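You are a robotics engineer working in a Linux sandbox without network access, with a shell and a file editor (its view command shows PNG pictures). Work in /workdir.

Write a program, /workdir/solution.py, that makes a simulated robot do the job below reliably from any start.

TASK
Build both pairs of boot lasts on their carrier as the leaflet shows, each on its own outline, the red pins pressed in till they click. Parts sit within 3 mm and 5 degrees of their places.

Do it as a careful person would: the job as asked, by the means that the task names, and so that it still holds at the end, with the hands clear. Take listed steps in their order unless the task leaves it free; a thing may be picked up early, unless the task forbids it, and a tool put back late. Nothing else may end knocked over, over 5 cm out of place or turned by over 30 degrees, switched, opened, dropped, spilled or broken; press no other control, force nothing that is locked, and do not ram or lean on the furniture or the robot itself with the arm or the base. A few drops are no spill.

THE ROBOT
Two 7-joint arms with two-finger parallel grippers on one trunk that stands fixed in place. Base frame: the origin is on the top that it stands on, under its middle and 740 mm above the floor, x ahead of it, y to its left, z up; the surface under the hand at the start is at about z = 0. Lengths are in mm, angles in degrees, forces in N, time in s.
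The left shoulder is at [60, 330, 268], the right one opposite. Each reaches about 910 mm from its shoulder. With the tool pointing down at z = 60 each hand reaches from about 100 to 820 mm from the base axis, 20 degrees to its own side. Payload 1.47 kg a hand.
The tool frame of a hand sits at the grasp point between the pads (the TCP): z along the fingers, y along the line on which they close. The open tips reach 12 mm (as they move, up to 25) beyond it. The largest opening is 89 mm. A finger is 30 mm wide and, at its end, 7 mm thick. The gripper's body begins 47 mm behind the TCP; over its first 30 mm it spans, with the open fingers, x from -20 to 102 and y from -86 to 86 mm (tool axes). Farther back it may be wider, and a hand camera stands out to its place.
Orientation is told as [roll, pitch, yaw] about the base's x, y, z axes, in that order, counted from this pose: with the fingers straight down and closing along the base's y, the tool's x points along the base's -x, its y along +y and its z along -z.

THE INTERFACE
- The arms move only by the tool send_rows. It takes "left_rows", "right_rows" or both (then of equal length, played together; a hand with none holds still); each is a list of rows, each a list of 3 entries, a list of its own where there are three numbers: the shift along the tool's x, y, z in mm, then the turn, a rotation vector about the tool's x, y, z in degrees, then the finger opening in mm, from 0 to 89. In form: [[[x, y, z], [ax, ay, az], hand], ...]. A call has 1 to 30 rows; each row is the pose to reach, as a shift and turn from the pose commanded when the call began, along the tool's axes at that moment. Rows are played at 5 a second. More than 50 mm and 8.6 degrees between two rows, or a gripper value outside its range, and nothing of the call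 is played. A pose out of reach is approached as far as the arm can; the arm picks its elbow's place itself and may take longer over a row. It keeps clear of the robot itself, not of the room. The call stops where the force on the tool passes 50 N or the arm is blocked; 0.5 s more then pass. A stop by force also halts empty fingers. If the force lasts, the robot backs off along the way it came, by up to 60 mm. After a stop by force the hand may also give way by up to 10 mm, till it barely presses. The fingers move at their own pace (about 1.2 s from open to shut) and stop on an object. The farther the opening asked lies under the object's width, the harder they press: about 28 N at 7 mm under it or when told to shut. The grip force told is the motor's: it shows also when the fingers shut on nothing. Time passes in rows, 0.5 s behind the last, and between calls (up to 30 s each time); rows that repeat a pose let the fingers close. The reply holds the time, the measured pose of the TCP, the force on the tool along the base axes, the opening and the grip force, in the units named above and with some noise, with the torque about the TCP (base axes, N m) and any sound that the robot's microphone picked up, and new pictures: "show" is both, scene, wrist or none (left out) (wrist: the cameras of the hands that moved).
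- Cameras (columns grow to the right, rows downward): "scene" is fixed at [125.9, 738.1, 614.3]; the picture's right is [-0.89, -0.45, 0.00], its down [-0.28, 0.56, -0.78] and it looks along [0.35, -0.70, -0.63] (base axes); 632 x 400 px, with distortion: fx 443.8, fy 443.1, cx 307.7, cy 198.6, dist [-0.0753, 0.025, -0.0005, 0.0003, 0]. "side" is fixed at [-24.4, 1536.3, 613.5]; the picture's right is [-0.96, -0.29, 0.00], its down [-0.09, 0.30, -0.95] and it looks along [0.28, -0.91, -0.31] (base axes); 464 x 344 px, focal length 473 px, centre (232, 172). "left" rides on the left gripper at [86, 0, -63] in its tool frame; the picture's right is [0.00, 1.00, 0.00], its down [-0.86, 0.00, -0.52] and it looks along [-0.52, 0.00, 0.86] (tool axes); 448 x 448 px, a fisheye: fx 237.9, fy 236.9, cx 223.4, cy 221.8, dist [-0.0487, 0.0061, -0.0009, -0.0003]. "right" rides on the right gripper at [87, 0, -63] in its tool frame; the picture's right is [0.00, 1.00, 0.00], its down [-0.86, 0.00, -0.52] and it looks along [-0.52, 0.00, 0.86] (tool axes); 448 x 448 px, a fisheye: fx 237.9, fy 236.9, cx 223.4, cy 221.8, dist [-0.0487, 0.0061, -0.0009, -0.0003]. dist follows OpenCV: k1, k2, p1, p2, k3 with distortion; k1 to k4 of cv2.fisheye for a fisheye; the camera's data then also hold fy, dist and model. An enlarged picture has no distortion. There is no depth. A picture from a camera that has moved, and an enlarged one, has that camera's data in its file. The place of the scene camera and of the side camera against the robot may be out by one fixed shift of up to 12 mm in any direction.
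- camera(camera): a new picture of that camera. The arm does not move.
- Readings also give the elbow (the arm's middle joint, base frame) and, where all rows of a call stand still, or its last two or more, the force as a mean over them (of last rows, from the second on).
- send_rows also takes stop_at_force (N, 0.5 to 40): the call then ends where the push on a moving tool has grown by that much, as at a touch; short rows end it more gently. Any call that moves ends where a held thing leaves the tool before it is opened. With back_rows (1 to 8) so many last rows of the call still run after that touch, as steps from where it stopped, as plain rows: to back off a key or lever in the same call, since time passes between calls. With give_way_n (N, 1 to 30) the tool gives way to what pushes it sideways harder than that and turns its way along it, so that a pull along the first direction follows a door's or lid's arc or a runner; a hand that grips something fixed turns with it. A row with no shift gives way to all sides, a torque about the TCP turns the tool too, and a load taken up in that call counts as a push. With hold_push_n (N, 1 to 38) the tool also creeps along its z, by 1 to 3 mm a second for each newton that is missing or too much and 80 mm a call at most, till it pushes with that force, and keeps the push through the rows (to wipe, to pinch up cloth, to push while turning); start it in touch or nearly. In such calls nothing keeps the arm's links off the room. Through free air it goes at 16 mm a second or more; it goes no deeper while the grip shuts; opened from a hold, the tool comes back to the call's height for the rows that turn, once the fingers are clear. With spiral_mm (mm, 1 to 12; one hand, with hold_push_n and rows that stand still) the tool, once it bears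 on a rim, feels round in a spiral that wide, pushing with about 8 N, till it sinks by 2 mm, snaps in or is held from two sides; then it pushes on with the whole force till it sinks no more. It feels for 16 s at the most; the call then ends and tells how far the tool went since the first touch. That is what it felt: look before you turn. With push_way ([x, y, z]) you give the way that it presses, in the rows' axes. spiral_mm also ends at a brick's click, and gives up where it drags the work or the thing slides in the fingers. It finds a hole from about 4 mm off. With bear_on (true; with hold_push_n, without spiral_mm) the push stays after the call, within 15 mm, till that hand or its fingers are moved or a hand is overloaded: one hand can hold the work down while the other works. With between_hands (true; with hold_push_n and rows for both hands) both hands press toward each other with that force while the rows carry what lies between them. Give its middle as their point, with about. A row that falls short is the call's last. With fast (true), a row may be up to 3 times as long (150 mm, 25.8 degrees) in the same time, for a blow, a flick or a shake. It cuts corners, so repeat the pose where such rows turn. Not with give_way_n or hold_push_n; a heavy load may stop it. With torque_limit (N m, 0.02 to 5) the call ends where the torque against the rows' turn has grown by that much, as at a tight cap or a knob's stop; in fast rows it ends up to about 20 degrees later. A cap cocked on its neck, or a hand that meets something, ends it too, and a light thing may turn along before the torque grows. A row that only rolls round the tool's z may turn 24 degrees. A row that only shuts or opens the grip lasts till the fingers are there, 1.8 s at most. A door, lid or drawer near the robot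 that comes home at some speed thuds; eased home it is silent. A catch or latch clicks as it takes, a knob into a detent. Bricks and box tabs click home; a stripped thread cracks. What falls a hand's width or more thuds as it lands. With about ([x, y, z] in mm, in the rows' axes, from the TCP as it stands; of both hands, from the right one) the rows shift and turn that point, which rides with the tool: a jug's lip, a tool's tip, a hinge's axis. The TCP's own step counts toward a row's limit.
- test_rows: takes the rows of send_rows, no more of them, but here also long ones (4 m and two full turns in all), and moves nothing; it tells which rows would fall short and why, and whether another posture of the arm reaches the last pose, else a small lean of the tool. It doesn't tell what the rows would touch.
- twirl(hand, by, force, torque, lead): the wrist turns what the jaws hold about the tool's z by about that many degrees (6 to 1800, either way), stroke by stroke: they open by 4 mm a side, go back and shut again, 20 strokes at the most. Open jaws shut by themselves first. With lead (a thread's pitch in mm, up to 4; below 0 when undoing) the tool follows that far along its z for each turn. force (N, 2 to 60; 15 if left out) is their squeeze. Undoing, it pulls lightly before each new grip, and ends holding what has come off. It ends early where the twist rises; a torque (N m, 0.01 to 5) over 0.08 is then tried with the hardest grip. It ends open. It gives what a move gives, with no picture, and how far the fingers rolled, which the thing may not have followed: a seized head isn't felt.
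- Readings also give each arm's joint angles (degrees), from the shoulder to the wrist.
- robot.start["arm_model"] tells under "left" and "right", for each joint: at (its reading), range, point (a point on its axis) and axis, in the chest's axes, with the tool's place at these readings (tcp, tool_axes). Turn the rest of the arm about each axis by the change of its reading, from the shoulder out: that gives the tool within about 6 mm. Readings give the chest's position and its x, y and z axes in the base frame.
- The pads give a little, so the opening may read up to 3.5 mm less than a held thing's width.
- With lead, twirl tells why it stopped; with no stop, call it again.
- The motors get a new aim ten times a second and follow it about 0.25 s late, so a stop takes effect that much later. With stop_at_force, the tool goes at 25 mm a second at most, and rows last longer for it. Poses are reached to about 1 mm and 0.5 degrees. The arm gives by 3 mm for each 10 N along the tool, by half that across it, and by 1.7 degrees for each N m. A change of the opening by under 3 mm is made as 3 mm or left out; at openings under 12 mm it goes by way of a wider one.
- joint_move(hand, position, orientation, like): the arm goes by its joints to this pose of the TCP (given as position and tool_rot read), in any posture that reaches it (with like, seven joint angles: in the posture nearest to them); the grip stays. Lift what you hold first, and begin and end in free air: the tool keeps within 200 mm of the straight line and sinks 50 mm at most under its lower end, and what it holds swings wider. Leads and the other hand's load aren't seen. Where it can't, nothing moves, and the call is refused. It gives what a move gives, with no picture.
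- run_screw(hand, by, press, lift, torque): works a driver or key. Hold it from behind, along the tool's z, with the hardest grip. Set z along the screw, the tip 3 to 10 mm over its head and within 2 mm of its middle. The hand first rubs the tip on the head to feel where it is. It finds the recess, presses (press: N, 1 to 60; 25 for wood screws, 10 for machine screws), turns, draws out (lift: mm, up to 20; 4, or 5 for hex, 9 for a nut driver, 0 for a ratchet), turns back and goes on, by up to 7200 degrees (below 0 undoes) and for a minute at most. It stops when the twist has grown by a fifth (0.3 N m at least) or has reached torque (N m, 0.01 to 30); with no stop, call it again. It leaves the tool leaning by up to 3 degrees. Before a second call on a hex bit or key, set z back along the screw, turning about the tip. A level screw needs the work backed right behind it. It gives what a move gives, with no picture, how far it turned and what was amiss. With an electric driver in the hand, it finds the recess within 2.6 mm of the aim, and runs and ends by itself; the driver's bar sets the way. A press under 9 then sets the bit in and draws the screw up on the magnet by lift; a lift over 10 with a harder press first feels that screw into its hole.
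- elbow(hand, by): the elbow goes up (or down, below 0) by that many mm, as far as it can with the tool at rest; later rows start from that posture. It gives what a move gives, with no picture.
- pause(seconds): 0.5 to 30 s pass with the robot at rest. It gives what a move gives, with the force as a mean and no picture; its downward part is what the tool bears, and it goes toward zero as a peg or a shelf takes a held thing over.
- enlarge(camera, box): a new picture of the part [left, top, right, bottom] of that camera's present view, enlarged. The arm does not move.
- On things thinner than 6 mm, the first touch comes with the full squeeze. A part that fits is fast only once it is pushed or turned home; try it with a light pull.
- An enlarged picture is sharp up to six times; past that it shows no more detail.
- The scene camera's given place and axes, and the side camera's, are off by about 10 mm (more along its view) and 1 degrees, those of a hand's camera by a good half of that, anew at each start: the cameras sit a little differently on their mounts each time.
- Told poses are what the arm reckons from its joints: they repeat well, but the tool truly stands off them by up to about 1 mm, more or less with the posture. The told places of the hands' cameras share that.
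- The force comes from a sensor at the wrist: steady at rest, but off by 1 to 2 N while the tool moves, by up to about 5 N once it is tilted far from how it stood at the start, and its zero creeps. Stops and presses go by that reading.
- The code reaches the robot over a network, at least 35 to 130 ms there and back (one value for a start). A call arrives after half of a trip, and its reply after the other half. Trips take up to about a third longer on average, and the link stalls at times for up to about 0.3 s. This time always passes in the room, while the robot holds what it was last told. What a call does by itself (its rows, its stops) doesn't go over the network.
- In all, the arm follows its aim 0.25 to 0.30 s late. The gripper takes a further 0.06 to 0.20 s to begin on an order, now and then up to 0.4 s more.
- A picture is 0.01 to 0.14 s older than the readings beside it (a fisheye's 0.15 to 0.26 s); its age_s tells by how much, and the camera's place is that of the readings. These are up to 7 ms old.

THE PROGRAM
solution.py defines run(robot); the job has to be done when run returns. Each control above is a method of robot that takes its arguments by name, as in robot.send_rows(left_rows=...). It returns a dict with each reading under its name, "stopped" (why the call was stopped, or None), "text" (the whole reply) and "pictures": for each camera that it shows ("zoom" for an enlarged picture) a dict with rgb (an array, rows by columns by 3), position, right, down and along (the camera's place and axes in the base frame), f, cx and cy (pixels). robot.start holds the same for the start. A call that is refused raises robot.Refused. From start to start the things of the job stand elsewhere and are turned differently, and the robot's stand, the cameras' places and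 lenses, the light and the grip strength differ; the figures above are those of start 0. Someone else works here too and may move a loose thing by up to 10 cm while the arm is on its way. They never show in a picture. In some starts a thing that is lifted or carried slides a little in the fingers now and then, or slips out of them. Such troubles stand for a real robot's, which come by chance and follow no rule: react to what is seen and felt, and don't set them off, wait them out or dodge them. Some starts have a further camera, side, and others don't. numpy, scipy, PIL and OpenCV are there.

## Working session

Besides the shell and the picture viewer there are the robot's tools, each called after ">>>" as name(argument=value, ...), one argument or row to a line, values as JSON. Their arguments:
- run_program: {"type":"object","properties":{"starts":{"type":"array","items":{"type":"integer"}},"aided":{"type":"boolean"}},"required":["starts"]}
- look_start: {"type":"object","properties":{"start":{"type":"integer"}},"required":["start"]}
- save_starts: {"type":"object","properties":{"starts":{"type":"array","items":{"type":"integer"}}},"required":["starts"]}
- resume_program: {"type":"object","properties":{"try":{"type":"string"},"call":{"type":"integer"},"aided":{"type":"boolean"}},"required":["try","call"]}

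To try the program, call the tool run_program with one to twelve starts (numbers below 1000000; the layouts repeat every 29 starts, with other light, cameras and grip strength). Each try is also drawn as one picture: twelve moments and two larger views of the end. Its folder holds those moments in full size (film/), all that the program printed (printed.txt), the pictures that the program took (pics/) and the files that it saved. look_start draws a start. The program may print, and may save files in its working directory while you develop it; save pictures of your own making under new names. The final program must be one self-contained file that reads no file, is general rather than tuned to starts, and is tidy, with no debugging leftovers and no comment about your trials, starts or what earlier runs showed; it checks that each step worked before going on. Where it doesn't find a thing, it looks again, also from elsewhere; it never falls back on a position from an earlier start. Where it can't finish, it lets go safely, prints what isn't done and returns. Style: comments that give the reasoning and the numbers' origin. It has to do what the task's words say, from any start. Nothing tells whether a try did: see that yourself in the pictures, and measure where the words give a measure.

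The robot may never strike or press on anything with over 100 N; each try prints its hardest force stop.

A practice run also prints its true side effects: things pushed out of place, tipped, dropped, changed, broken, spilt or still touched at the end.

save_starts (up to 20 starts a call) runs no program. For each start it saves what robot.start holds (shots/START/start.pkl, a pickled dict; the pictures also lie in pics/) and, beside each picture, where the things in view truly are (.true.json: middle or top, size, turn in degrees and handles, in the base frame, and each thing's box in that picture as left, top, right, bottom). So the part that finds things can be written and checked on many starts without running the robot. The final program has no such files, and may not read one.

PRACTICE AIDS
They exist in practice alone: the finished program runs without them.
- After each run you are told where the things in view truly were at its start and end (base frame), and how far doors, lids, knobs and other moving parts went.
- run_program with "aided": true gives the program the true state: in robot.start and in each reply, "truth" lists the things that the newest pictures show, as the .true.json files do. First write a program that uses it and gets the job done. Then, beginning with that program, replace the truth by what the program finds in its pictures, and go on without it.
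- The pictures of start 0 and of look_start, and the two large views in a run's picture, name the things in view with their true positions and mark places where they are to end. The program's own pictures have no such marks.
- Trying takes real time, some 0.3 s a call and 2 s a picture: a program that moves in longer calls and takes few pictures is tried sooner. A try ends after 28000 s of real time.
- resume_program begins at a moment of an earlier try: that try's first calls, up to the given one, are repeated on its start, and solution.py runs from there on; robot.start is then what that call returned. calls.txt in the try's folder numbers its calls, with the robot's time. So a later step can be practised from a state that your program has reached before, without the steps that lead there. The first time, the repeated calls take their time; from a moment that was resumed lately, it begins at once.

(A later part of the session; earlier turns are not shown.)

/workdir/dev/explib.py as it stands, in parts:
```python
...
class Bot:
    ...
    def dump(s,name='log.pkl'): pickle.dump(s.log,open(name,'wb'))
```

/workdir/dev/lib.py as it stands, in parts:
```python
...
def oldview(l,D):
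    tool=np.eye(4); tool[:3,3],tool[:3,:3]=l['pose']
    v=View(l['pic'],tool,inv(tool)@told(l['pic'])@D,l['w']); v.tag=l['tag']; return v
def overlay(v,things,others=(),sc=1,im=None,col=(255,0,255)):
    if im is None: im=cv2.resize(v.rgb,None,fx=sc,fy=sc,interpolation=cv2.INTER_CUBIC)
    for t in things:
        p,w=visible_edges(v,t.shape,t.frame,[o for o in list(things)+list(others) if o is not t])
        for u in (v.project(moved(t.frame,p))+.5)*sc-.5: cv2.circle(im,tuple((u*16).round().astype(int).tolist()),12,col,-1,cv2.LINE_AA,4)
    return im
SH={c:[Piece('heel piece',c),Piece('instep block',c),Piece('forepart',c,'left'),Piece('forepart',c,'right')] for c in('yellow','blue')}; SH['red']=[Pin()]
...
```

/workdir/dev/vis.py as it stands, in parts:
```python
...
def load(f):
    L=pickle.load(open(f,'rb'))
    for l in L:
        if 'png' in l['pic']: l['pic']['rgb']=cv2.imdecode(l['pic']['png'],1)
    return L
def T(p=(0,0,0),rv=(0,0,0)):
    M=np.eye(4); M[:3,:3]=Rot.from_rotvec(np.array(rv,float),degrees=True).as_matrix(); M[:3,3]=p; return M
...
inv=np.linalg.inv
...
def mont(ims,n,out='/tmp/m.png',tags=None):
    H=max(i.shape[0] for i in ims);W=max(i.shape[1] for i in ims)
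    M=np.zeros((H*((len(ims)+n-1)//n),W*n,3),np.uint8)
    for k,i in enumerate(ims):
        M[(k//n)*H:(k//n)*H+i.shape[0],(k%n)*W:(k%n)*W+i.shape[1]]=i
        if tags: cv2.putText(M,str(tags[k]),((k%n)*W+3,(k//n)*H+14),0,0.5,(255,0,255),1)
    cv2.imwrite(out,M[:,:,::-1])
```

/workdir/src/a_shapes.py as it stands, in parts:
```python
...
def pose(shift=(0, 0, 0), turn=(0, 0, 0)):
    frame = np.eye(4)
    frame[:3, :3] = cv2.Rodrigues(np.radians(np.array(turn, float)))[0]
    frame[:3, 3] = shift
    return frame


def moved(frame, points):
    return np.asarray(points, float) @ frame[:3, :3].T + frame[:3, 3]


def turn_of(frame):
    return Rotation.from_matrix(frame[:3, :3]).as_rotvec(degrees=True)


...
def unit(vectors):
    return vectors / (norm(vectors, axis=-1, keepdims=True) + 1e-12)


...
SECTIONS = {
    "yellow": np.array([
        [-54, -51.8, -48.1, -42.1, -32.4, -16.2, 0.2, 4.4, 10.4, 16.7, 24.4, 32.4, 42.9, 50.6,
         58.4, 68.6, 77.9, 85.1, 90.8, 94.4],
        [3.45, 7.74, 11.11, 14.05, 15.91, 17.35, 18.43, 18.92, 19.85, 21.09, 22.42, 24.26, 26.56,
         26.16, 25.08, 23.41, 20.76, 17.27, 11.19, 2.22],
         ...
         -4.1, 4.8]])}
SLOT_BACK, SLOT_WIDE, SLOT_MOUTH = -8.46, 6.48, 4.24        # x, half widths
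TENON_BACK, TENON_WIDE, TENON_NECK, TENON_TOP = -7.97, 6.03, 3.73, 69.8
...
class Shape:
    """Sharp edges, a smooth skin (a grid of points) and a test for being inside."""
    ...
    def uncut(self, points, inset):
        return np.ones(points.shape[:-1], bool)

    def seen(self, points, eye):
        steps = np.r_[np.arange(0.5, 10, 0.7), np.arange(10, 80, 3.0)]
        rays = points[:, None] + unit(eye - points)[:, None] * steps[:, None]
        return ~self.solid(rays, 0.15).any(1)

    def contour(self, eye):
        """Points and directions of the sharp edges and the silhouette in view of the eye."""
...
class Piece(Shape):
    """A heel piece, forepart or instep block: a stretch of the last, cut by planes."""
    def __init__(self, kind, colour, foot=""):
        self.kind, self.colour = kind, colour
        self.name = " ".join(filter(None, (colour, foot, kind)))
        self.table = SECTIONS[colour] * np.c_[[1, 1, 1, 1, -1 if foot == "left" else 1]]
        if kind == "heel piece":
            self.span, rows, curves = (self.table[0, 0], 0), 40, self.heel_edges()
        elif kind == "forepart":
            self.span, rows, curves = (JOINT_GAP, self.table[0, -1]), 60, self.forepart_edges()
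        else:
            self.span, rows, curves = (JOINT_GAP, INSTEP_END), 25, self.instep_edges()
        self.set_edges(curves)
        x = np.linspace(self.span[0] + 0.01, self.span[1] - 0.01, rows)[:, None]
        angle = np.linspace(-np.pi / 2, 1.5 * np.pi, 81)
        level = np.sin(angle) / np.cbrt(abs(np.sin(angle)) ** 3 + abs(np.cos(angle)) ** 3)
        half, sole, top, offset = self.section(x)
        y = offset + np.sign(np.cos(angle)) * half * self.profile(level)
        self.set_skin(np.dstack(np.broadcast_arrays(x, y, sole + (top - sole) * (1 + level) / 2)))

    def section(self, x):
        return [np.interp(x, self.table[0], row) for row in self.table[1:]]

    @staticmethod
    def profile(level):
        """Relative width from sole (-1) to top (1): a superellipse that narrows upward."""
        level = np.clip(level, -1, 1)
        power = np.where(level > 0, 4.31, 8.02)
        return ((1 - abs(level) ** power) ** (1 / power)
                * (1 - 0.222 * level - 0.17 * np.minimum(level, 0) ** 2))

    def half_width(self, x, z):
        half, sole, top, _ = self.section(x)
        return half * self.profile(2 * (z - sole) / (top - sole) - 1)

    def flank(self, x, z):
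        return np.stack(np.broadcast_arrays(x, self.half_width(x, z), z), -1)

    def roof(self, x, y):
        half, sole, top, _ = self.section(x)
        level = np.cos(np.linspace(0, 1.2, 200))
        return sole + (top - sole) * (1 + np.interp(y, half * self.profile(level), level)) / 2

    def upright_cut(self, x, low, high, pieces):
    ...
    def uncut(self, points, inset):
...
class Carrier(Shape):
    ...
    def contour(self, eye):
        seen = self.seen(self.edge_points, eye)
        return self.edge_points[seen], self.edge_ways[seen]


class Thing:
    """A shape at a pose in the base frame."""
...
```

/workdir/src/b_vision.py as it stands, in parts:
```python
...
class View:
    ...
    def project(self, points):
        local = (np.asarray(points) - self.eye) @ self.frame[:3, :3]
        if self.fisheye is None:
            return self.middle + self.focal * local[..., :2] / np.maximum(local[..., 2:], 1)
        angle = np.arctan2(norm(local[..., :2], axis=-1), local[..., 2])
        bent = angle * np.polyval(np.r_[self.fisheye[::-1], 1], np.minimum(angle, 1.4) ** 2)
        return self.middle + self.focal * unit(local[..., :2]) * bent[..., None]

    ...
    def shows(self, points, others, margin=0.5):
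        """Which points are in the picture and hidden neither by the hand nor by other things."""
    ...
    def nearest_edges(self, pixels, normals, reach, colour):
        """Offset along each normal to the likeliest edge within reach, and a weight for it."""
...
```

View /tmp/m.png

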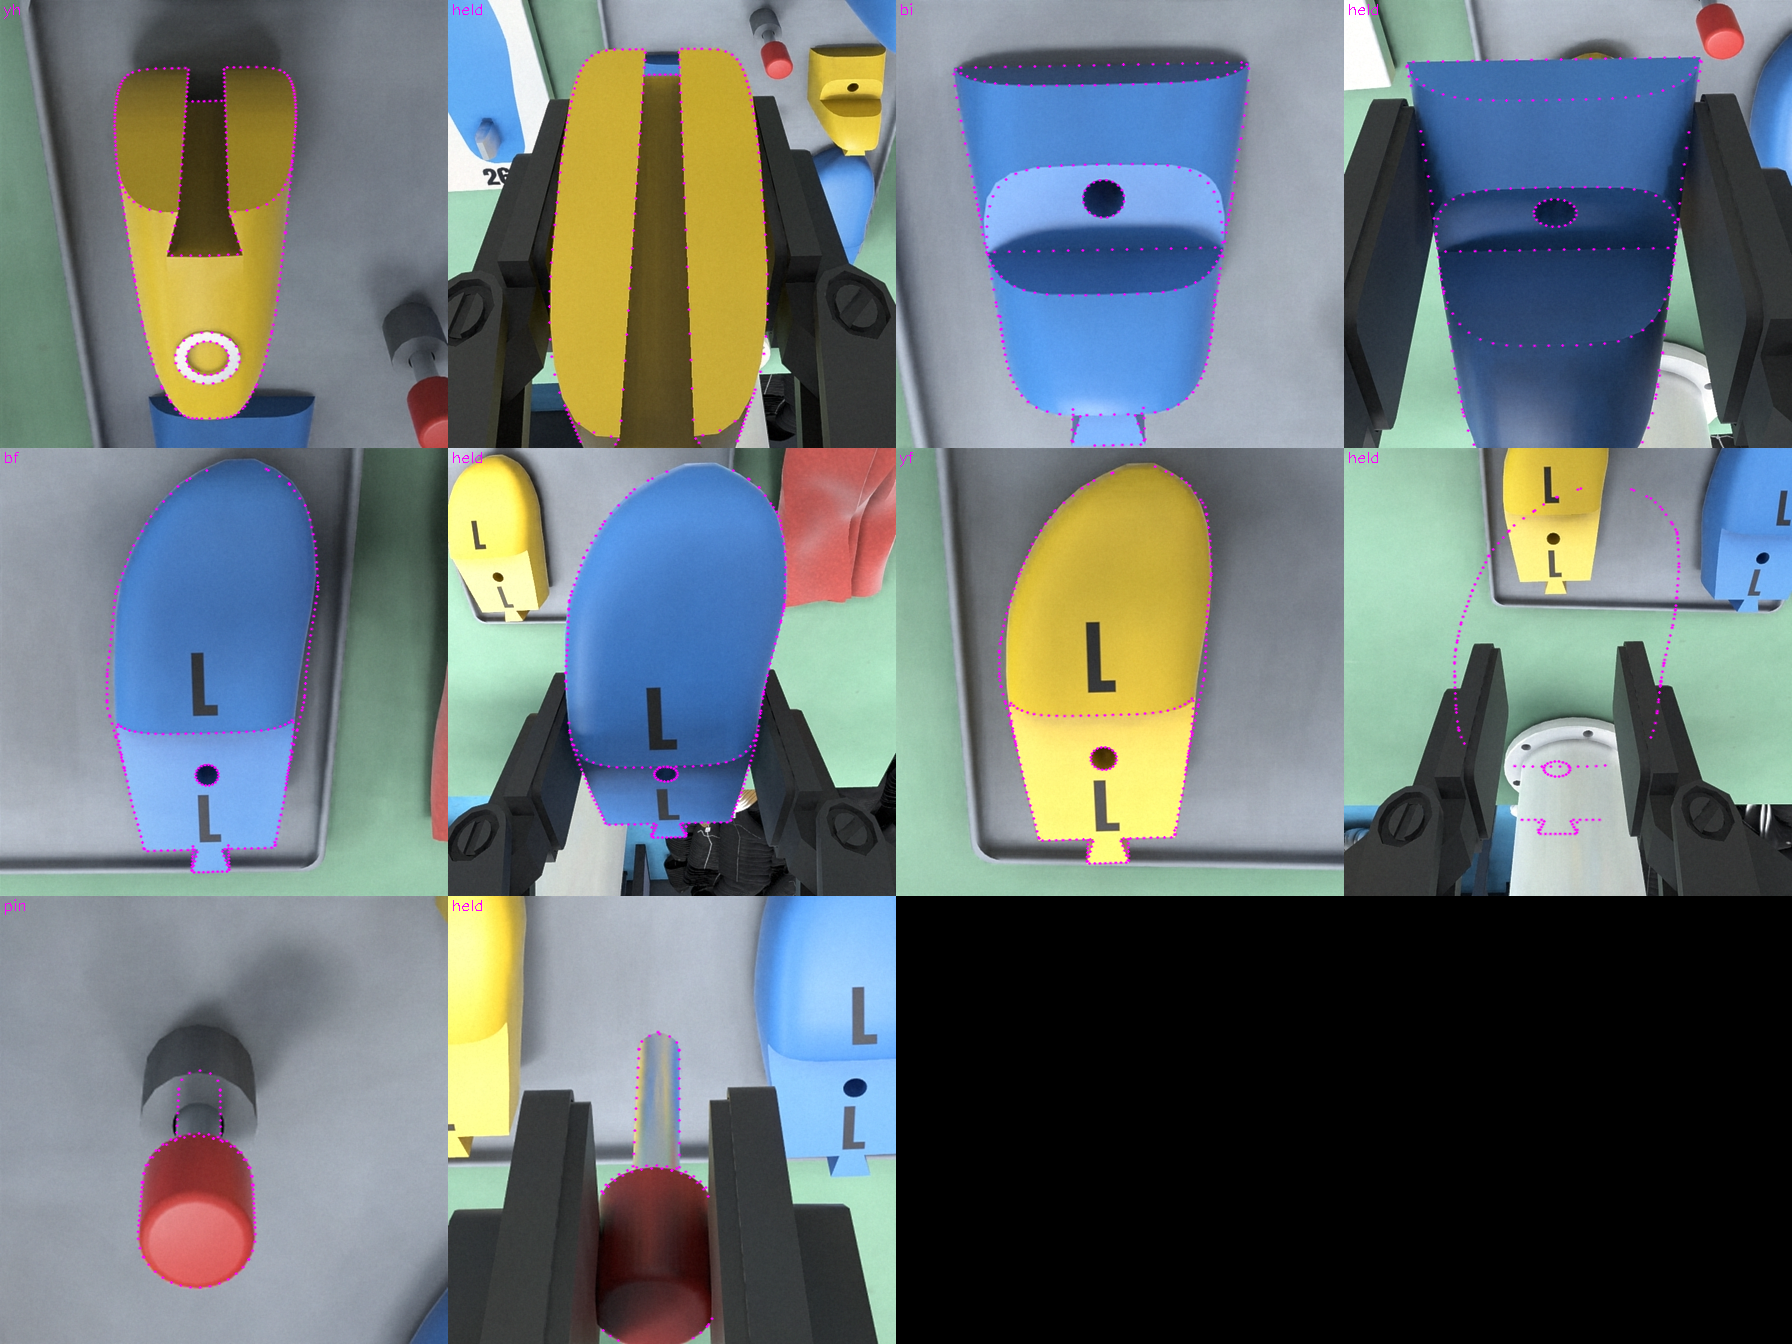

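```bash
cd /workdir/dev && cat > t2.py <<'EOF'
from lib import *
c=pickle.load(open('/workdir/data/cal1.pkl','rb')); print(type(c),[getattr(x,'shape',type(x)) for x in c]); print(c[0])
EOF
python3 t2.py; cat fit2.py | head -70; grep -n "cal1" *.py
```

```text
<class 'tuple'> [(10,), <class 'list'>]
[ -4.55   8.34   2.16  -0.43   0.32  -0.1  394.52  70.39  11.53 160.13]
from vis import *
from model import *
import copy,sys
np.set_printoptions(suppress=True,precision=2,linewidth=170)
x,_=pickle.load(open('../data/cal1.pkl','rb')); D=T(x[:3],x[3:6]); _,_,out=pickle.load(open('../data/cal2.pkl','rb'))
P,pose=pickle.load(open('../data/fit1.pkl','rb'))
for c in'yb': P['b'+c]=np.array([0.]*15+[.5,1.5,3,4.5,6]); P0['b'+c]=P['b'+c].copy(); P['t'+c][0]=50
Vs=[V(l) for l in load('../data/005_start0.pkl') if not l['tag'].startswith('pin')]
for v in Vs: v.M=v.told@D; v.o=v.tag[:2]; v.X=pose[v.o].copy(); v.sig=.25
def tool(l): M=np.eye(4); M[:3,3],M[:3,:3]=l['poses']['right']; return M
flip=T(rv=[180,0,0]); inh=dict(yh=flip@T([20,0,-36]),bi=flip@T([-23,0,-56]),bf=flip@T([18,0,-9])@T(rv=[0,3.3,0])@T([-50,0,-21.5]))
A8=[V(l) for l in load('../data/008.pkl')]
for v in A8:
    v.M=v.told@out[v.l['hand']][0]; v.o=v.tag[:2]
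    if v.o in inh and 'pre' not in v.tag: v.X=tool(v.l)@inh[v.o]; v.sig=1.; Vs.append(v)
for v in Vs: v.X0=v.X.copy(); v.dark=cv2.dilate((v.rgb.max(2).astype(int)-v.rgb.min(2)<14).astype(np.uint8)*(v.rgb.max(2)<110)*(v.sig>.5),np.ones((5,5)))
mk=lambda P,o:Shape(P,o[1],o[0],-1 if o[1]=='f' else 0)
free=[(k,i) for k in P for i in range(len(P[k])) if not(k in('cy','cb') and i<12) and not (k=='deck' and i==0) and not(k in('by','bb') and i<13) and k!='size']
P['size']=np.array([54.,94,60,108])
names=list(pose)
for it,rng in enumerate([14,12,10,8,8,8,8,6,6,6,4,4,4,3,3,3]):
    S={o:mk(P,o) for o in names}; Sp=[]
    for k,i in free:
        Q=copy.deepcopy(P); Q[k][i]+=1e-3; Sp.append({o:mk(Q,o) for o in names})
    nP=len(free); n=nP+6*len(Vs); A=np.zeros((n,n)); B=np.zeros(n); rs=[]
    for vi,v in enumerate(Vs):
        M=v.X; sh=S[v.o]; key,t=sh.pick(ap(inv(M),v.M[:3,3])); p=sh.pts(key)
        uv=v.proj(ap(M,p)); tt=v.proj(ap(M,p+.01*t))-uv; tt/=np.linalg.norm(tt,axis=1)[:,None]; nr=np.c_[tt[:,1],-tt[:,0]]
        o,g=v.edges(uv,nr,rng); g=g*(v.sample(uv[None],v.dark)[0]==0); w=np.clip((g-2)/8,0,1)/(1+(o/(rng/4))**2)
        J=np.zeros((len(p),nP+6)); ix=np.r_[np.arange(nP),nP+6*vi+np.arange(6)]
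        for j in range(nP): J[:,j]=((v.proj(ap(M,Sp[j][v.o].pts(key)))-uv)*nr).sum(1)/1e-3
        for j in range(6):
            e=np.zeros(6); e[j]=1e-3; J[:,nP+j]=((v.proj(ap(M@T(e[:3],e[3:]),p))-uv)*nr).sum(1)/1e-3
        A[np.ix_(ix,ix)]+=J.T@(J*w[:,None]); B[ix]+=J.T@(o*w); E=inv(M)@v.X0; e=np.r_[E[:3,3],Rot.from_matrix(E[:3,:3]).as_rotvec(degrees=True)]
        A[ix[nP:],ix[nP:]]+=5/v.sig**2; B[ix[nP:]]+=5*e/v.sig**2
        rs.append(o[g>8]); v.dbg=(uv,o,g)
    for j,(k,i) in enumerate(free):
        A[j,j]+=(1e6 if it<3 else 8)+.5; B[j]+=.5*(P0[k][i]-P[k][i])
    for c in 'yb':
        X=S[c+'h'].X
        for q in 'wbtc':
            k=q+c
            for i in range(3,len(X)-3):
                h0,h1=X[i]-X[i-1],X[i+1]-X[i]; co=np.array([1/h0,-1/h0-1/h1,1/h1])*30; r=np.zeros(n)
                for m in range(3):
                    if (k,i-1+m) in free: r[free.index((k,i-1+m))]=co[m]
                A+=np.outer(r,r); B-=r*(co@(P[k]-P0[k])[i-1:i+2])
    d=np.linalg.solve(A+1e-3*np.eye(n),B)
    for j,(k,i) in enumerate(free): P[k][i]+=d[j]
    for vi,v in enumerate(Vs): e=d[nP+6*vi:nP+6*vi+6]; v.X=v.X@T(e[:3],e[3:])
print(rng,np.percentile(abs(np.concatenate(rs)),[50,75,90]))
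for k in P: print(k,P[k])
pickle.dump(P,open('../data/fit2.pkl','wb'))
for v in Vs:
    if v.sig>.5 and ('held' in v.tag or 'grip' in v.tag or '150_0' in v.tag or '240_45' in v.tag):
        E=flip@inv(tool(v.l))@v.X; print(v.tag,E[:3,3],Rot.from_matrix(E[:3,:3]).as_rotvec(degrees=True))
def plane(v,M,r,res=.1):
    a,b=np.meshgrid(np.arange(-r,r,res),np.arange(-r,r,res)); im=v.sample(v.proj(ap(M,np.dstack([a,b,0*a]))),v.rgb).copy()
    for q in range(-20,21,5):
        for w in range(-20,21,5): cv2.circle(im,(int(round((q+r)/res)),int(round((w+r)/res))),1,(255,0,0) if q*w else (0,255,0),-1)
    return im
A6=[V(l) for l in load('../data/006.pkl')]
for v in A6: v.M=v.told@out[v.l['hand']][0]
C=out['left'][1]
mont([plane(A8[8],A8[8].X@T([-30,0,0]),22),plane(A6[17],C@T([40,-46,16]),22),plane(A6[4],C@T([-40,-46,12]),22),plane(A8[19],A8[19].X@T([8,0,30]),22),
 plane(A8[47],tool(A8[47].l)@T([-8,0,45],[90,0,0]),22),plane(A8[49],tool(A8[49].l)@T([-8,0,25],[90,0,0])@T(rv=[0,90,0]),22),plane(A8[16],A8[16].X@T([-8.4,0,50],[90,0,0])@T(rv=[0,90,0]),22),plane(A8[25],A8[25].X@T([0,6,15],[90,0,0]),22)],4)
cal1.py:33:pickle.dump((x,cn),open('../data/cal1.pkl','wb'))
cal2.py:3:_,cn=pickle.load(open('../data/cal1.pkl','rb'))
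cal3.py:3:_,cn=pickle.load(open('../data/cal1.pkl','rb'))
cal3.py:50:W=[V(l) for l in load('../data/004_start0.pkl') if l['tag']=='carz']; x=pickle.load(open('../data/cal1.pkl','rb'))[0]
cal3.py:56:print('\nstart0',x,np.median(abs(r.fun))); pickle.dump((x,cn),open('../data/cal1.pkl','wb'))
fit1.py:5:x,_=pickle.load(open('../data/cal1.pkl','rb')); D=T(x[:3],x[3:6])
fit2.py:5:x,_=pickle.load(open('../data/cal1.pkl','rb')); D=T(x[:3],x[3:6]); _,_,out=pickle.load(open('../data/cal2.pkl','rb'))
t2.py:2:c=pickle.load(open('/workdir/data/cal1.pkl','rb')); print(type(c),[getattr(x,'shape',type(x)) for x in c]); print(c[0])
tri.py:3:x,_=pickle.load(open('../data/cal1.pkl','rb')); D=T(x[:3],x[3:6])
```

```bash
cd /workdir/dev && cat > t2.py <<'EOF'
from lib import *
x=pickle.load(open('/workdir/data/cal1.pkl','rb'))[0]; D=pose(x[:3],x[3:6])
P,ps=pickle.load(open('../data/fit1.pkl','rb'))
ims=[];tags=[]
for l in load('../data/005_start0.pkl'):
    o=l['tag'][:2]
    if o[1]!='f': continue
    v=oldview(l,D); sh=SH['yellow' if o[0]=='y' else 'blue'][2]
    f,s=fit(v,sh,ps[o],(3,3,3,4,4,4),3); d=inv(ps[o])@f; print(v.tag,d[:3,3],turn_of(d),round(s,2))
    ims.append(overlay(v,[Thing(sh,ps[o])])); tags.append(v.tag)
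mont(ims[:16],4,tags=tags)
EOF
python3 t2.py
```

```text
yf_-285_35 [-0.08  0.78 -1.  ] [-0.1   0.22 -0.41] 0.78
bf_-285_35 [-0.07  0.57 -0.98] [-0.06 -0.32  0.08] 0.81
yf_-240_59 [ 0.25 -0.03 -0.29] [-0.28 -0.12  0.02] 0.72
bf_-240_59 [-2.33  1.06 -2.89] [0.47 0.94 0.01] 0.78
yf_-195_40 [-0.9   0.3  -0.07] [-0.29  0.21 -0.07] 0.7
bf_-195_40 [-1.1   0.32 -0.56] [-0.21 -0.03 -0.32] 0.77
yf_-150_59 [-0.89  0.34 -0.53] [-0.28  0.31 -0.43] 0.72
bf_-150_59 [-0.23  0.96  0.3 ] [ 0.32 -0.18 -0.36] 0.84
yf_-105_88 [-0.39  0.7  -0.52] [ 0.31 -0.29  0.14] 0.79
bf_-105_88 [-0.3   0.83 -0.31] [ 0.2  -0.66 -0.42] 0.83
yf_-105_35 [-0.22 -0.01  0.13] [ 0.21  0.15 -0.26] 0.81
bf_-105_35 [-1.04 -0.9  -0.42] [ 0.4   0.71 -0.06] 0.8
yf_-60_59 [ 0.4  -0.39 -0.8 ] [-0.42 -1.16 -0.34] 0.76
bf_-60_59 [-0.22 -0.01 -0.1 ] [ 0.18 -0.2  -0.14] 0.88
yf_-15_50 [ 0.02 -0.02 -0.41] [0.3  0.02 0.01] 0.79
bf_-15_50 [-0.1  -0.01 -0.22] [-0.07 -0.09 -0.4 ] 0.77
yf_20_59 [ 0.17  0.19 -0.54] [ 0.3  -0.17 -0.12] 0.85
bf_20_59 [-0.09  0.1  -0.14] [ 0.51 -0.23  0.21] 0.69
```

View /tmp/m.png

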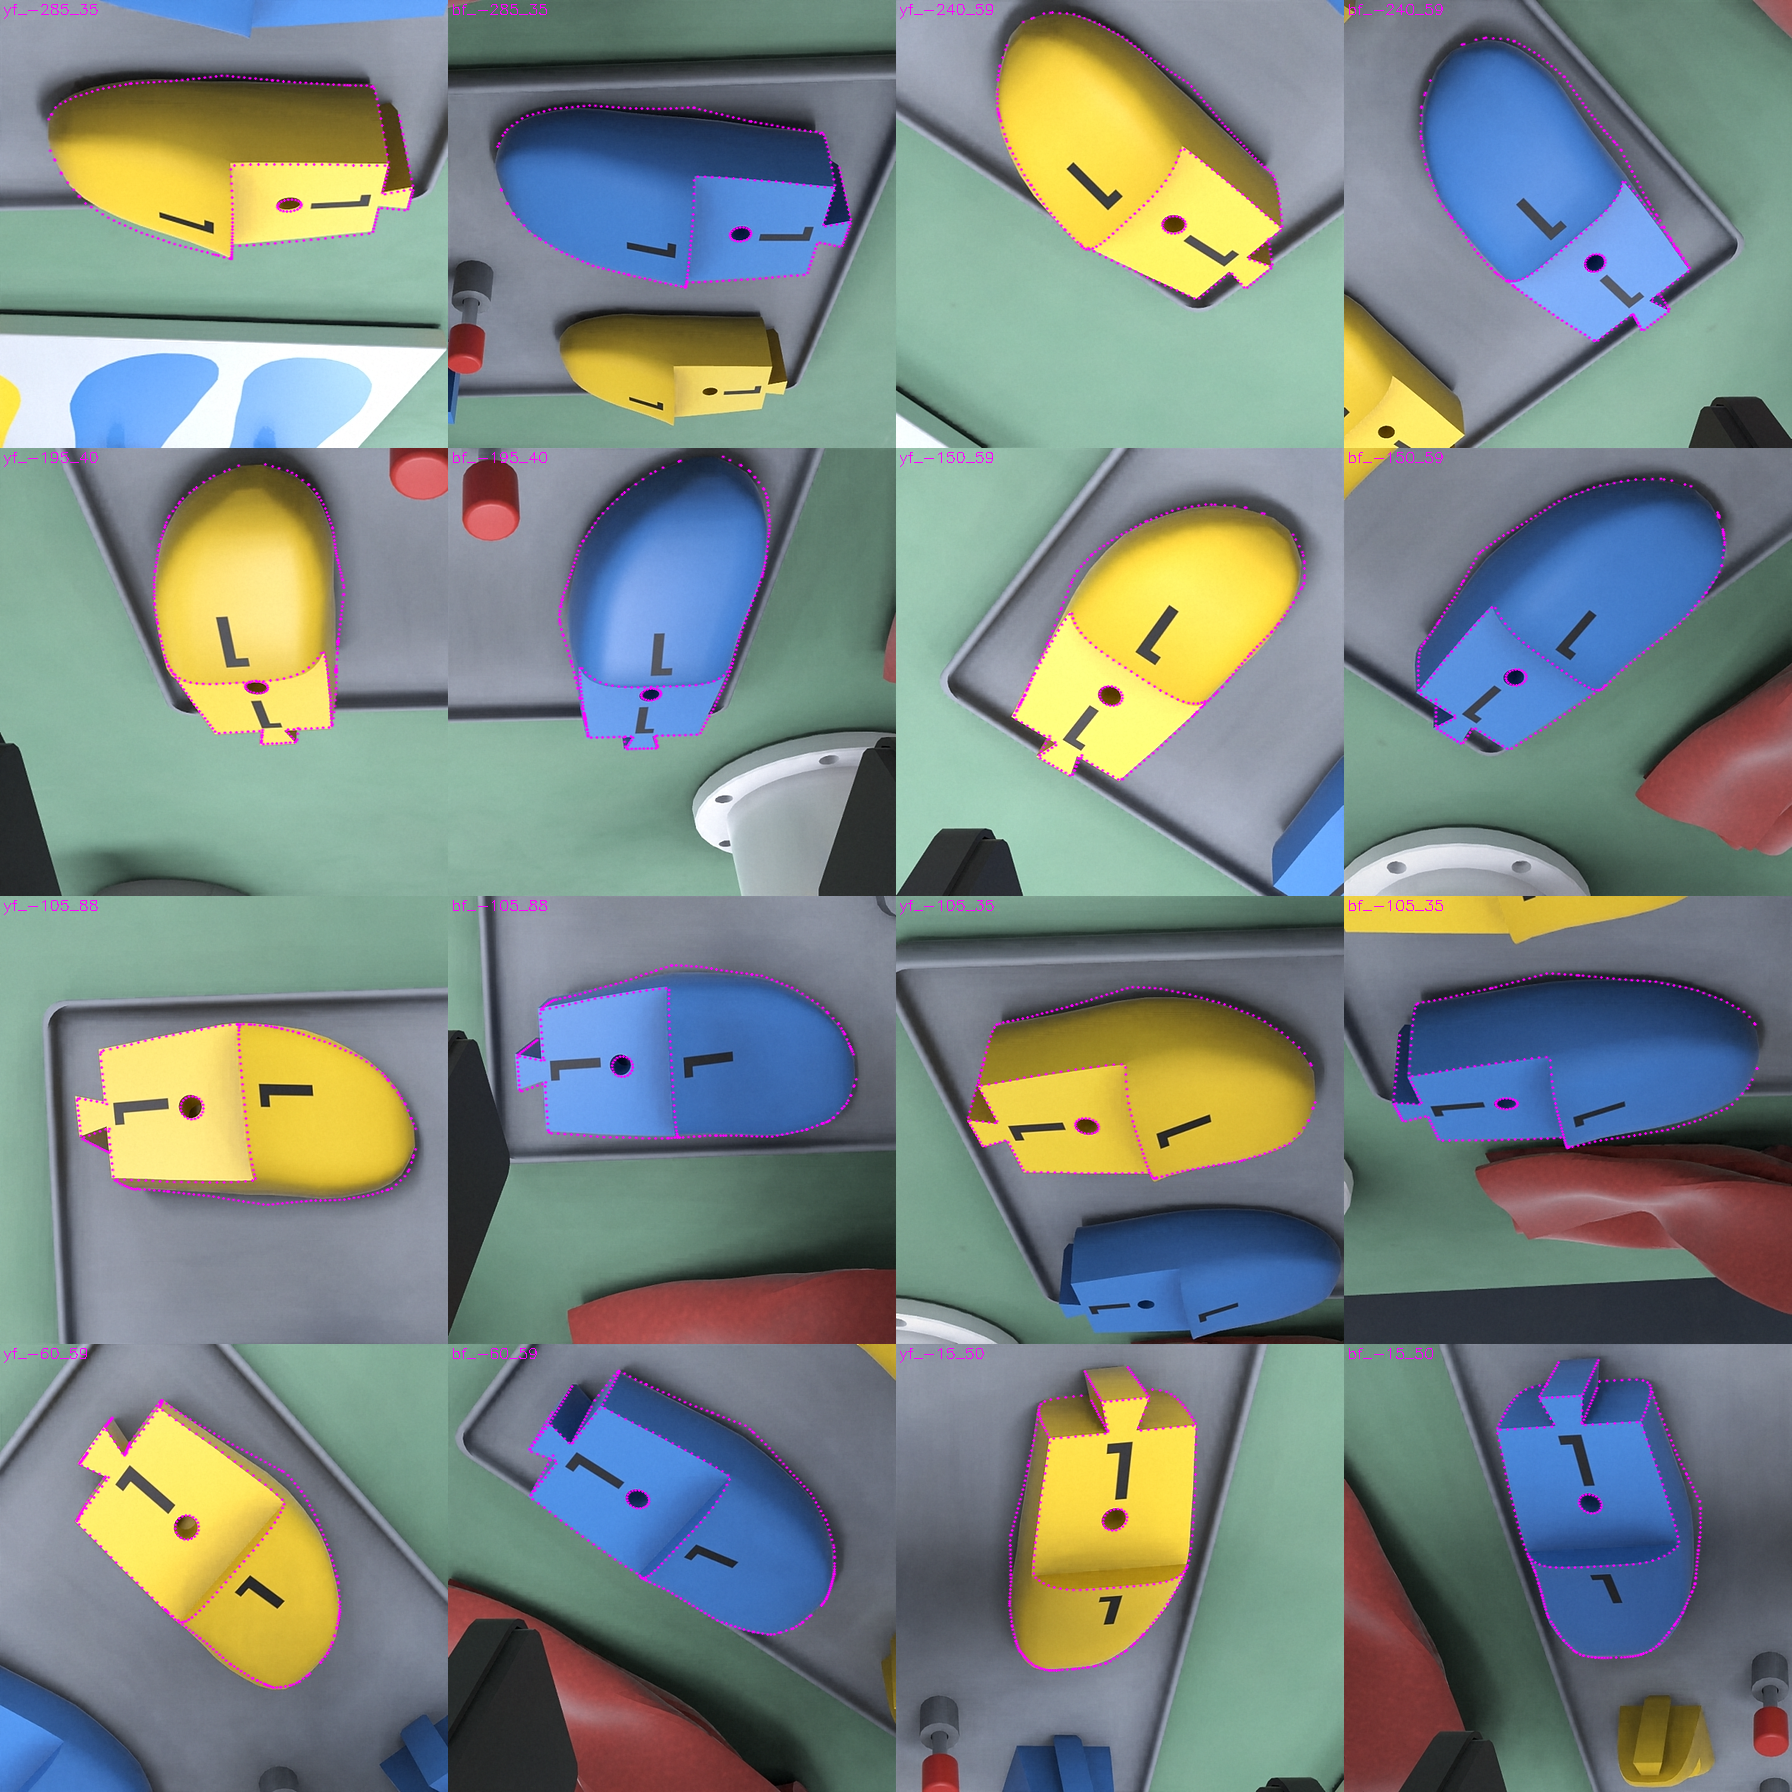

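```bash
cd /workdir && python3 - <<'EOF'
s=open('src/a_shapes.py').read()
old=s[s.index("    @staticmethod\n    def profile(level):"):s.index("    def flank(self")]
new='''    @staticmethod
    def profile(level, top):
        """Relative width from sole (-1) to top (1): a superellipse that narrows upward."""
        level = np.clip(level, -1, 1)
        power = np.where(level > 0, PROFILE[0] + PROFILE[5] * (top / 73 - 1), PROFILE[1]+ PROFILE[6] * (top / 73 - 1))
        return ((1 - abs(level) ** power) ** (1 / power)
                * (1 - (PROFILE[2] + PROFILE[3] * (top / 73 - 1)) * (np.maximum(level - PROFILE[7], 0) / (1 - PROFILE[7])) ** PROFILE[4]))

    def half_width(self, x, z):
        half, sole, top, _ = self.section(x)
        return half * self.profile(2 * (z - sole) / (top - sole) - 1, top)

'''
s=s.replace(old,new).replace("self.profile(level)","self.profile(level, top)").replace("SLOT_BACK, SLOT_WIDE, SLOT_MOUTH =","PROFILE = np.array([4.3, 8, 0.275, 0.15, 1.3, 0, 0, -0.5])\nSLOT_BACK, SLOT_WIDE, SLOT_MOUTH =")
open('src/a_shapes.py','w').write(s)
EOF
cat > dev/fit3.py <<'EOF'
import lib
from lib import *
x=pickle.load(open('../data/cal1.pkl','rb'))[0]; D=pose(x[:3],x[3:6]); out=pickle.load(open('../data/cal2.pkl','rb'))[2]
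_,ps=pickle.load(open('../data/fit1.pkl','rb'))
for c in SECTIONS: SECTIONS[c][1]*=np.interp(SECTIONS[c][0],[0,43],[1.07,0.995])
T0={c:SECTIONS[c].copy() for c in SECTIONS}; P0=PROFILE.copy()
def quick(self,points): self.centre=(points.min(0)+points.max(0))/2
Shape.set_cloud=quick
KIND=dict(h='heel piece',i='instep block',f='forepart'); COL=dict(y='yellow',b='blue')
mk=lambda o:Piece(KIND[o[1]],COL[o[0]],'left' if o[1]=='f' else '')
Vs=[oldview(l,D) for l in load('../data/005_start0.pkl') if not l['tag'].startswith('pin')]
for v in Vs: v.o=v.tag[:2]; v.X=ps[v.o].copy(); v.sig=.25
flip=pose(turn=[180,0,0]); inh=dict(yh=flip@pose([20,0,-36]),bi=flip@pose([-23,0,-56]),bf=flip@pose([18,0,-9])@pose(turn=[0,3.3,0])@pose([-50,0,-21.5]))
for l in load('../data/008.pkl'):
    if l['tag'][:2] in inh and 'pre' not in l['tag']:
        v=oldview(l,out[l['hand']][0]); v.o=v.tag[:2]; M=np.eye(4); M[:3,3],M[:3,:3]=l['poses']['right']; v.X=M@inh[v.o]; v.sig=1.
        v.tool=M; v.opening=l['ws']['right']; Vs.append(v)
for v in Vs: v.X0=v.X.copy()
free=[(PROFILE,(i,),None) for i in range(8)]
for c in SECTIONS:
    t=SECTIONS[c]
    free+=[(t,(1,i),c) for i in range(20)]+[(t,(3,i),c) for i in range(20)]+[(t,(r,i),c) for r in(2,4) for i in range(13,20)]
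nP=len(free); names=list(ps)
def keys(sh,eye):
    facing=((eye-sh.skin)*sh.normals).sum(1); a,b=sh.links[:,facing[sh.links[0]]*facing[sh.links[1]]<0]
    share=(facing[a]/(facing[a]-facing[b]))[:,None]; rim=sh.skin[a]+(sh.skin[b]-sh.skin[a])*share; n=sh.normals[a]+(sh.normals[b]-sh.normals[a])*share
    sm=sh.uncut(rim,.3)&sh.seen(rim+.3*n,eye); return sh.seen(sh.edge_points,eye),a[sm],b[sm],share[sm]
pts=lambda sh,k:np.vstack([sh.edge_points[k[0]],sh.skin[k[1]]+(sh.skin[k[2]]-sh.skin[k[1]])*k[3]])
for it,rng in enumerate([12,10,10,10,8,8,6,6,5,4,4,3,3,3]):
    S={o:mk(o) for o in names}; Sp=[]
    for arr,ix,c in free:
        arr[ix]+=1e-3; Sp.append({o:mk(o) for o in names if c is None or c[0]==o[0]}); arr[ix]-=1e-3
    n=nP+6*len(Vs); A=np.zeros((n,n)); B=np.zeros(n); rs=[]
    for vi,v in enumerate(Vs):
        M=v.X; sh=S[v.o]; eye=moved(inv(M),v.eye); k=keys(sh,eye); p,t=sh.contour(eye)
        uv=v.project(moved(M,p)); nr=unit(v.project(moved(M,p+.01*t))-uv)[:,::-1]*(1,-1)
        o,g=v.nearest_edges(uv,nr,rng,sh.colour); v.blurs={}; g=g*v.shows(moved(M,p),[]); w=g/(1+(o/(rng/4))**2)
        J=np.zeros((len(p),nP+6)); ix=np.r_[np.arange(nP),nP+6*vi+np.arange(6)]
        for j in range(nP):
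            if v.o in Sp[j]: J[:,j]=((v.project(moved(M,pts(Sp[j][v.o],k)))-uv)*nr).sum(1)/1e-3
        for j in range(6):
            e=np.zeros(6); e[j]=1e-3; J[:,nP+j]=((v.project(moved(M@pose(e[:3],e[3:]),p))-uv)*nr).sum(1)/1e-3
        A[np.ix_(ix,ix)]+=J.T@(J*w[:,None]); B[ix]+=J.T@(o*w); E=inv(M)@v.X0; e=np.r_[E[:3,3],turn_of(E)]
        A[ix[nP:],ix[nP:]]+=5/v.sig**2; B[ix[nP:]]+=5*e/v.sig**2; rs.append(o[g>.9])
    idx={}
    for j,(arr,ix,c) in enumerate(free):
        k=.5; A[j,j]+=(1e6 if it<1 else 8 if c else 100)+k; B[j]+=k*((T0[c] if c else P0)[ix]-arr[ix]); idx[c,ix]=j
    for c in SECTIONS:
        t=SECTIONS[c]; X=t[0]
        for q in (1,2,3,4):
            for i in range(3,17):
                h0,h1=X[i]-X[i-1],X[i+1]-X[i]; co=np.array([1/h0,-1/h0-1/h1,1/h1])*30; r=np.zeros(n)
                for m in range(3):
                    if (c,(q,i-1+m)) in idx: r[idx[c,(q,i-1+m)]]=co[m]
                A+=np.outer(r,r); B-=r*(co@(t[q]-T0[c][q]*(q==3))[i-1:i+2])
    d=np.linalg.solve(A+1e-3*np.eye(n),B)
    for j,(arr,ix,c) in enumerate(free): arr[ix]+=d[j]
    for vi,v in enumerate(Vs): e=d[nP+6*vi:nP+6*vi+6]; v.X=v.X@pose(e[:3],e[3:])
    print(rng,np.percentile(abs(np.concatenate(rs)),[50,75,90]),np.round(PROFILE,3),flush=True)
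np.set_printoptions(precision=3)
print(PROFILE)
np.set_printoptions(precision=2)
for c in SECTIONS: print(SECTIONS[c][1:])
pickle.dump((PROFILE,SECTIONS),open('../data/fit3.pkl','wb'))
EOF
cd dev && time python3 fit3.py
```

```text
12 [1.55 2.77 4.09] [ 4.3   8.    0.27  0.17  1.3  -0.    0.   -0.49]
10 [0.59 1.24 2.46] [ 4.55  7.11  0.32  0.41  1.44  0.39  0.36 -0.53]
10 [0.26 0.58 1.12] [ 4.64  6.81  0.34  0.46  1.51  0.57  0.75 -0.62]
10 [0.23 0.46 0.93] [ 4.67  6.75  0.34  0.47  1.52  0.61  1.07 -0.64]
8 [0.23 0.45 0.83] [ 4.68  6.75  0.34  0.47  1.52  0.62  1.32 -0.64]
8 [0.22 0.43 0.81] [ 4.69  6.77  0.34  0.47  1.51  0.61  1.52 -0.64]
6 [0.22 0.43 0.74] [ 4.68  6.78  0.34  0.46  1.5   0.6   1.68 -0.63]
6 [0.21 0.42 0.73] [ 4.67  6.79  0.34  0.46  1.49  0.58  1.8  -0.63]
5 [0.2  0.41 0.69] [ 4.66  6.77  0.34  0.46  1.46  0.57  1.9  -0.62]
4 [0.21 0.4  0.67] [ 4.65  6.77  0.34  0.46  1.45  0.57  1.96 -0.61]
4 [0.21 0.4  0.67] [ 4.65  6.78  0.34  0.45  1.45  0.56  2.01 -0.61]
3 [0.2  0.39 0.65] [ 4.64  6.78  0.34  0.45  1.45  0.56  2.05 -0.61]
3 [0.2  0.39 0.66] [ 4.64  6.78  0.34  0.45  1.45  0.56  2.08 -0.61]
3 [0.21 0.39 0.66] [ 4.64  6.78  0.33  0.45  1.45  0.56  2.1  -0.61]
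[ 4.643  6.78   0.334  0.451  1.446  0.555  2.101 -0.615]
[[ 3.93  8.28 12.33 15.18 17.4  18.92 20.14 20.63 21.5  22.39 23.44 24.55 25.65 25.91 25.97 24.66 21.27 17.43 10.8   2.06]
 [ 0.    0.    0.    0.    0.    0.    0.    0.    0.    0.    0.    0.    0.   -0.05 -0.03  0.44  1.44  2.46  3.86  4.78]
 [50.32 63.36 70.81 72.62 73.7  73.62 73.42 72.44 67.87 62.73 55.61 47.85 39.26 35.18 32.04 28.87 26.1  23.32 19.4  11.68]
 [ 0.    0.    0.    0.    0.    0.    0.    0.    0.    0.    0.    0.    0.    0.73  1.91  4.01  6.4   8.27 10.17 11.28]]
[[ 4.34  9.37 13.94 16.82 18.53 20.09 21.68 22.18 23.07 24.08 25.18 26.42 27.55 27.76 27.86 27.77 24.84 20.52 13.67  3.13]
 [ 0.    0.    0.    0.    0.    0.    0.    0.    0.    0.    0.    0.    0.   -0.01  0.13  0.53  1.5   2.69  4.01  5.02]
 [51.25 64.55 70.91 72.59 73.38 73.67 73.19 72.49 68.11 62.84 55.45 47.4  39.38 36.12 33.72 30.78 27.51 24.41 20.4  11.86]
 [ 0.    0.    0.    0.    0.    0.    0.    0.    0.    0.    0.    0.    0.    0.54  1.73  3.8   6.17  8.08  9.87 10.98]]
real	0m16.321s
user	0m27.045s
sys	0m0.437s
```

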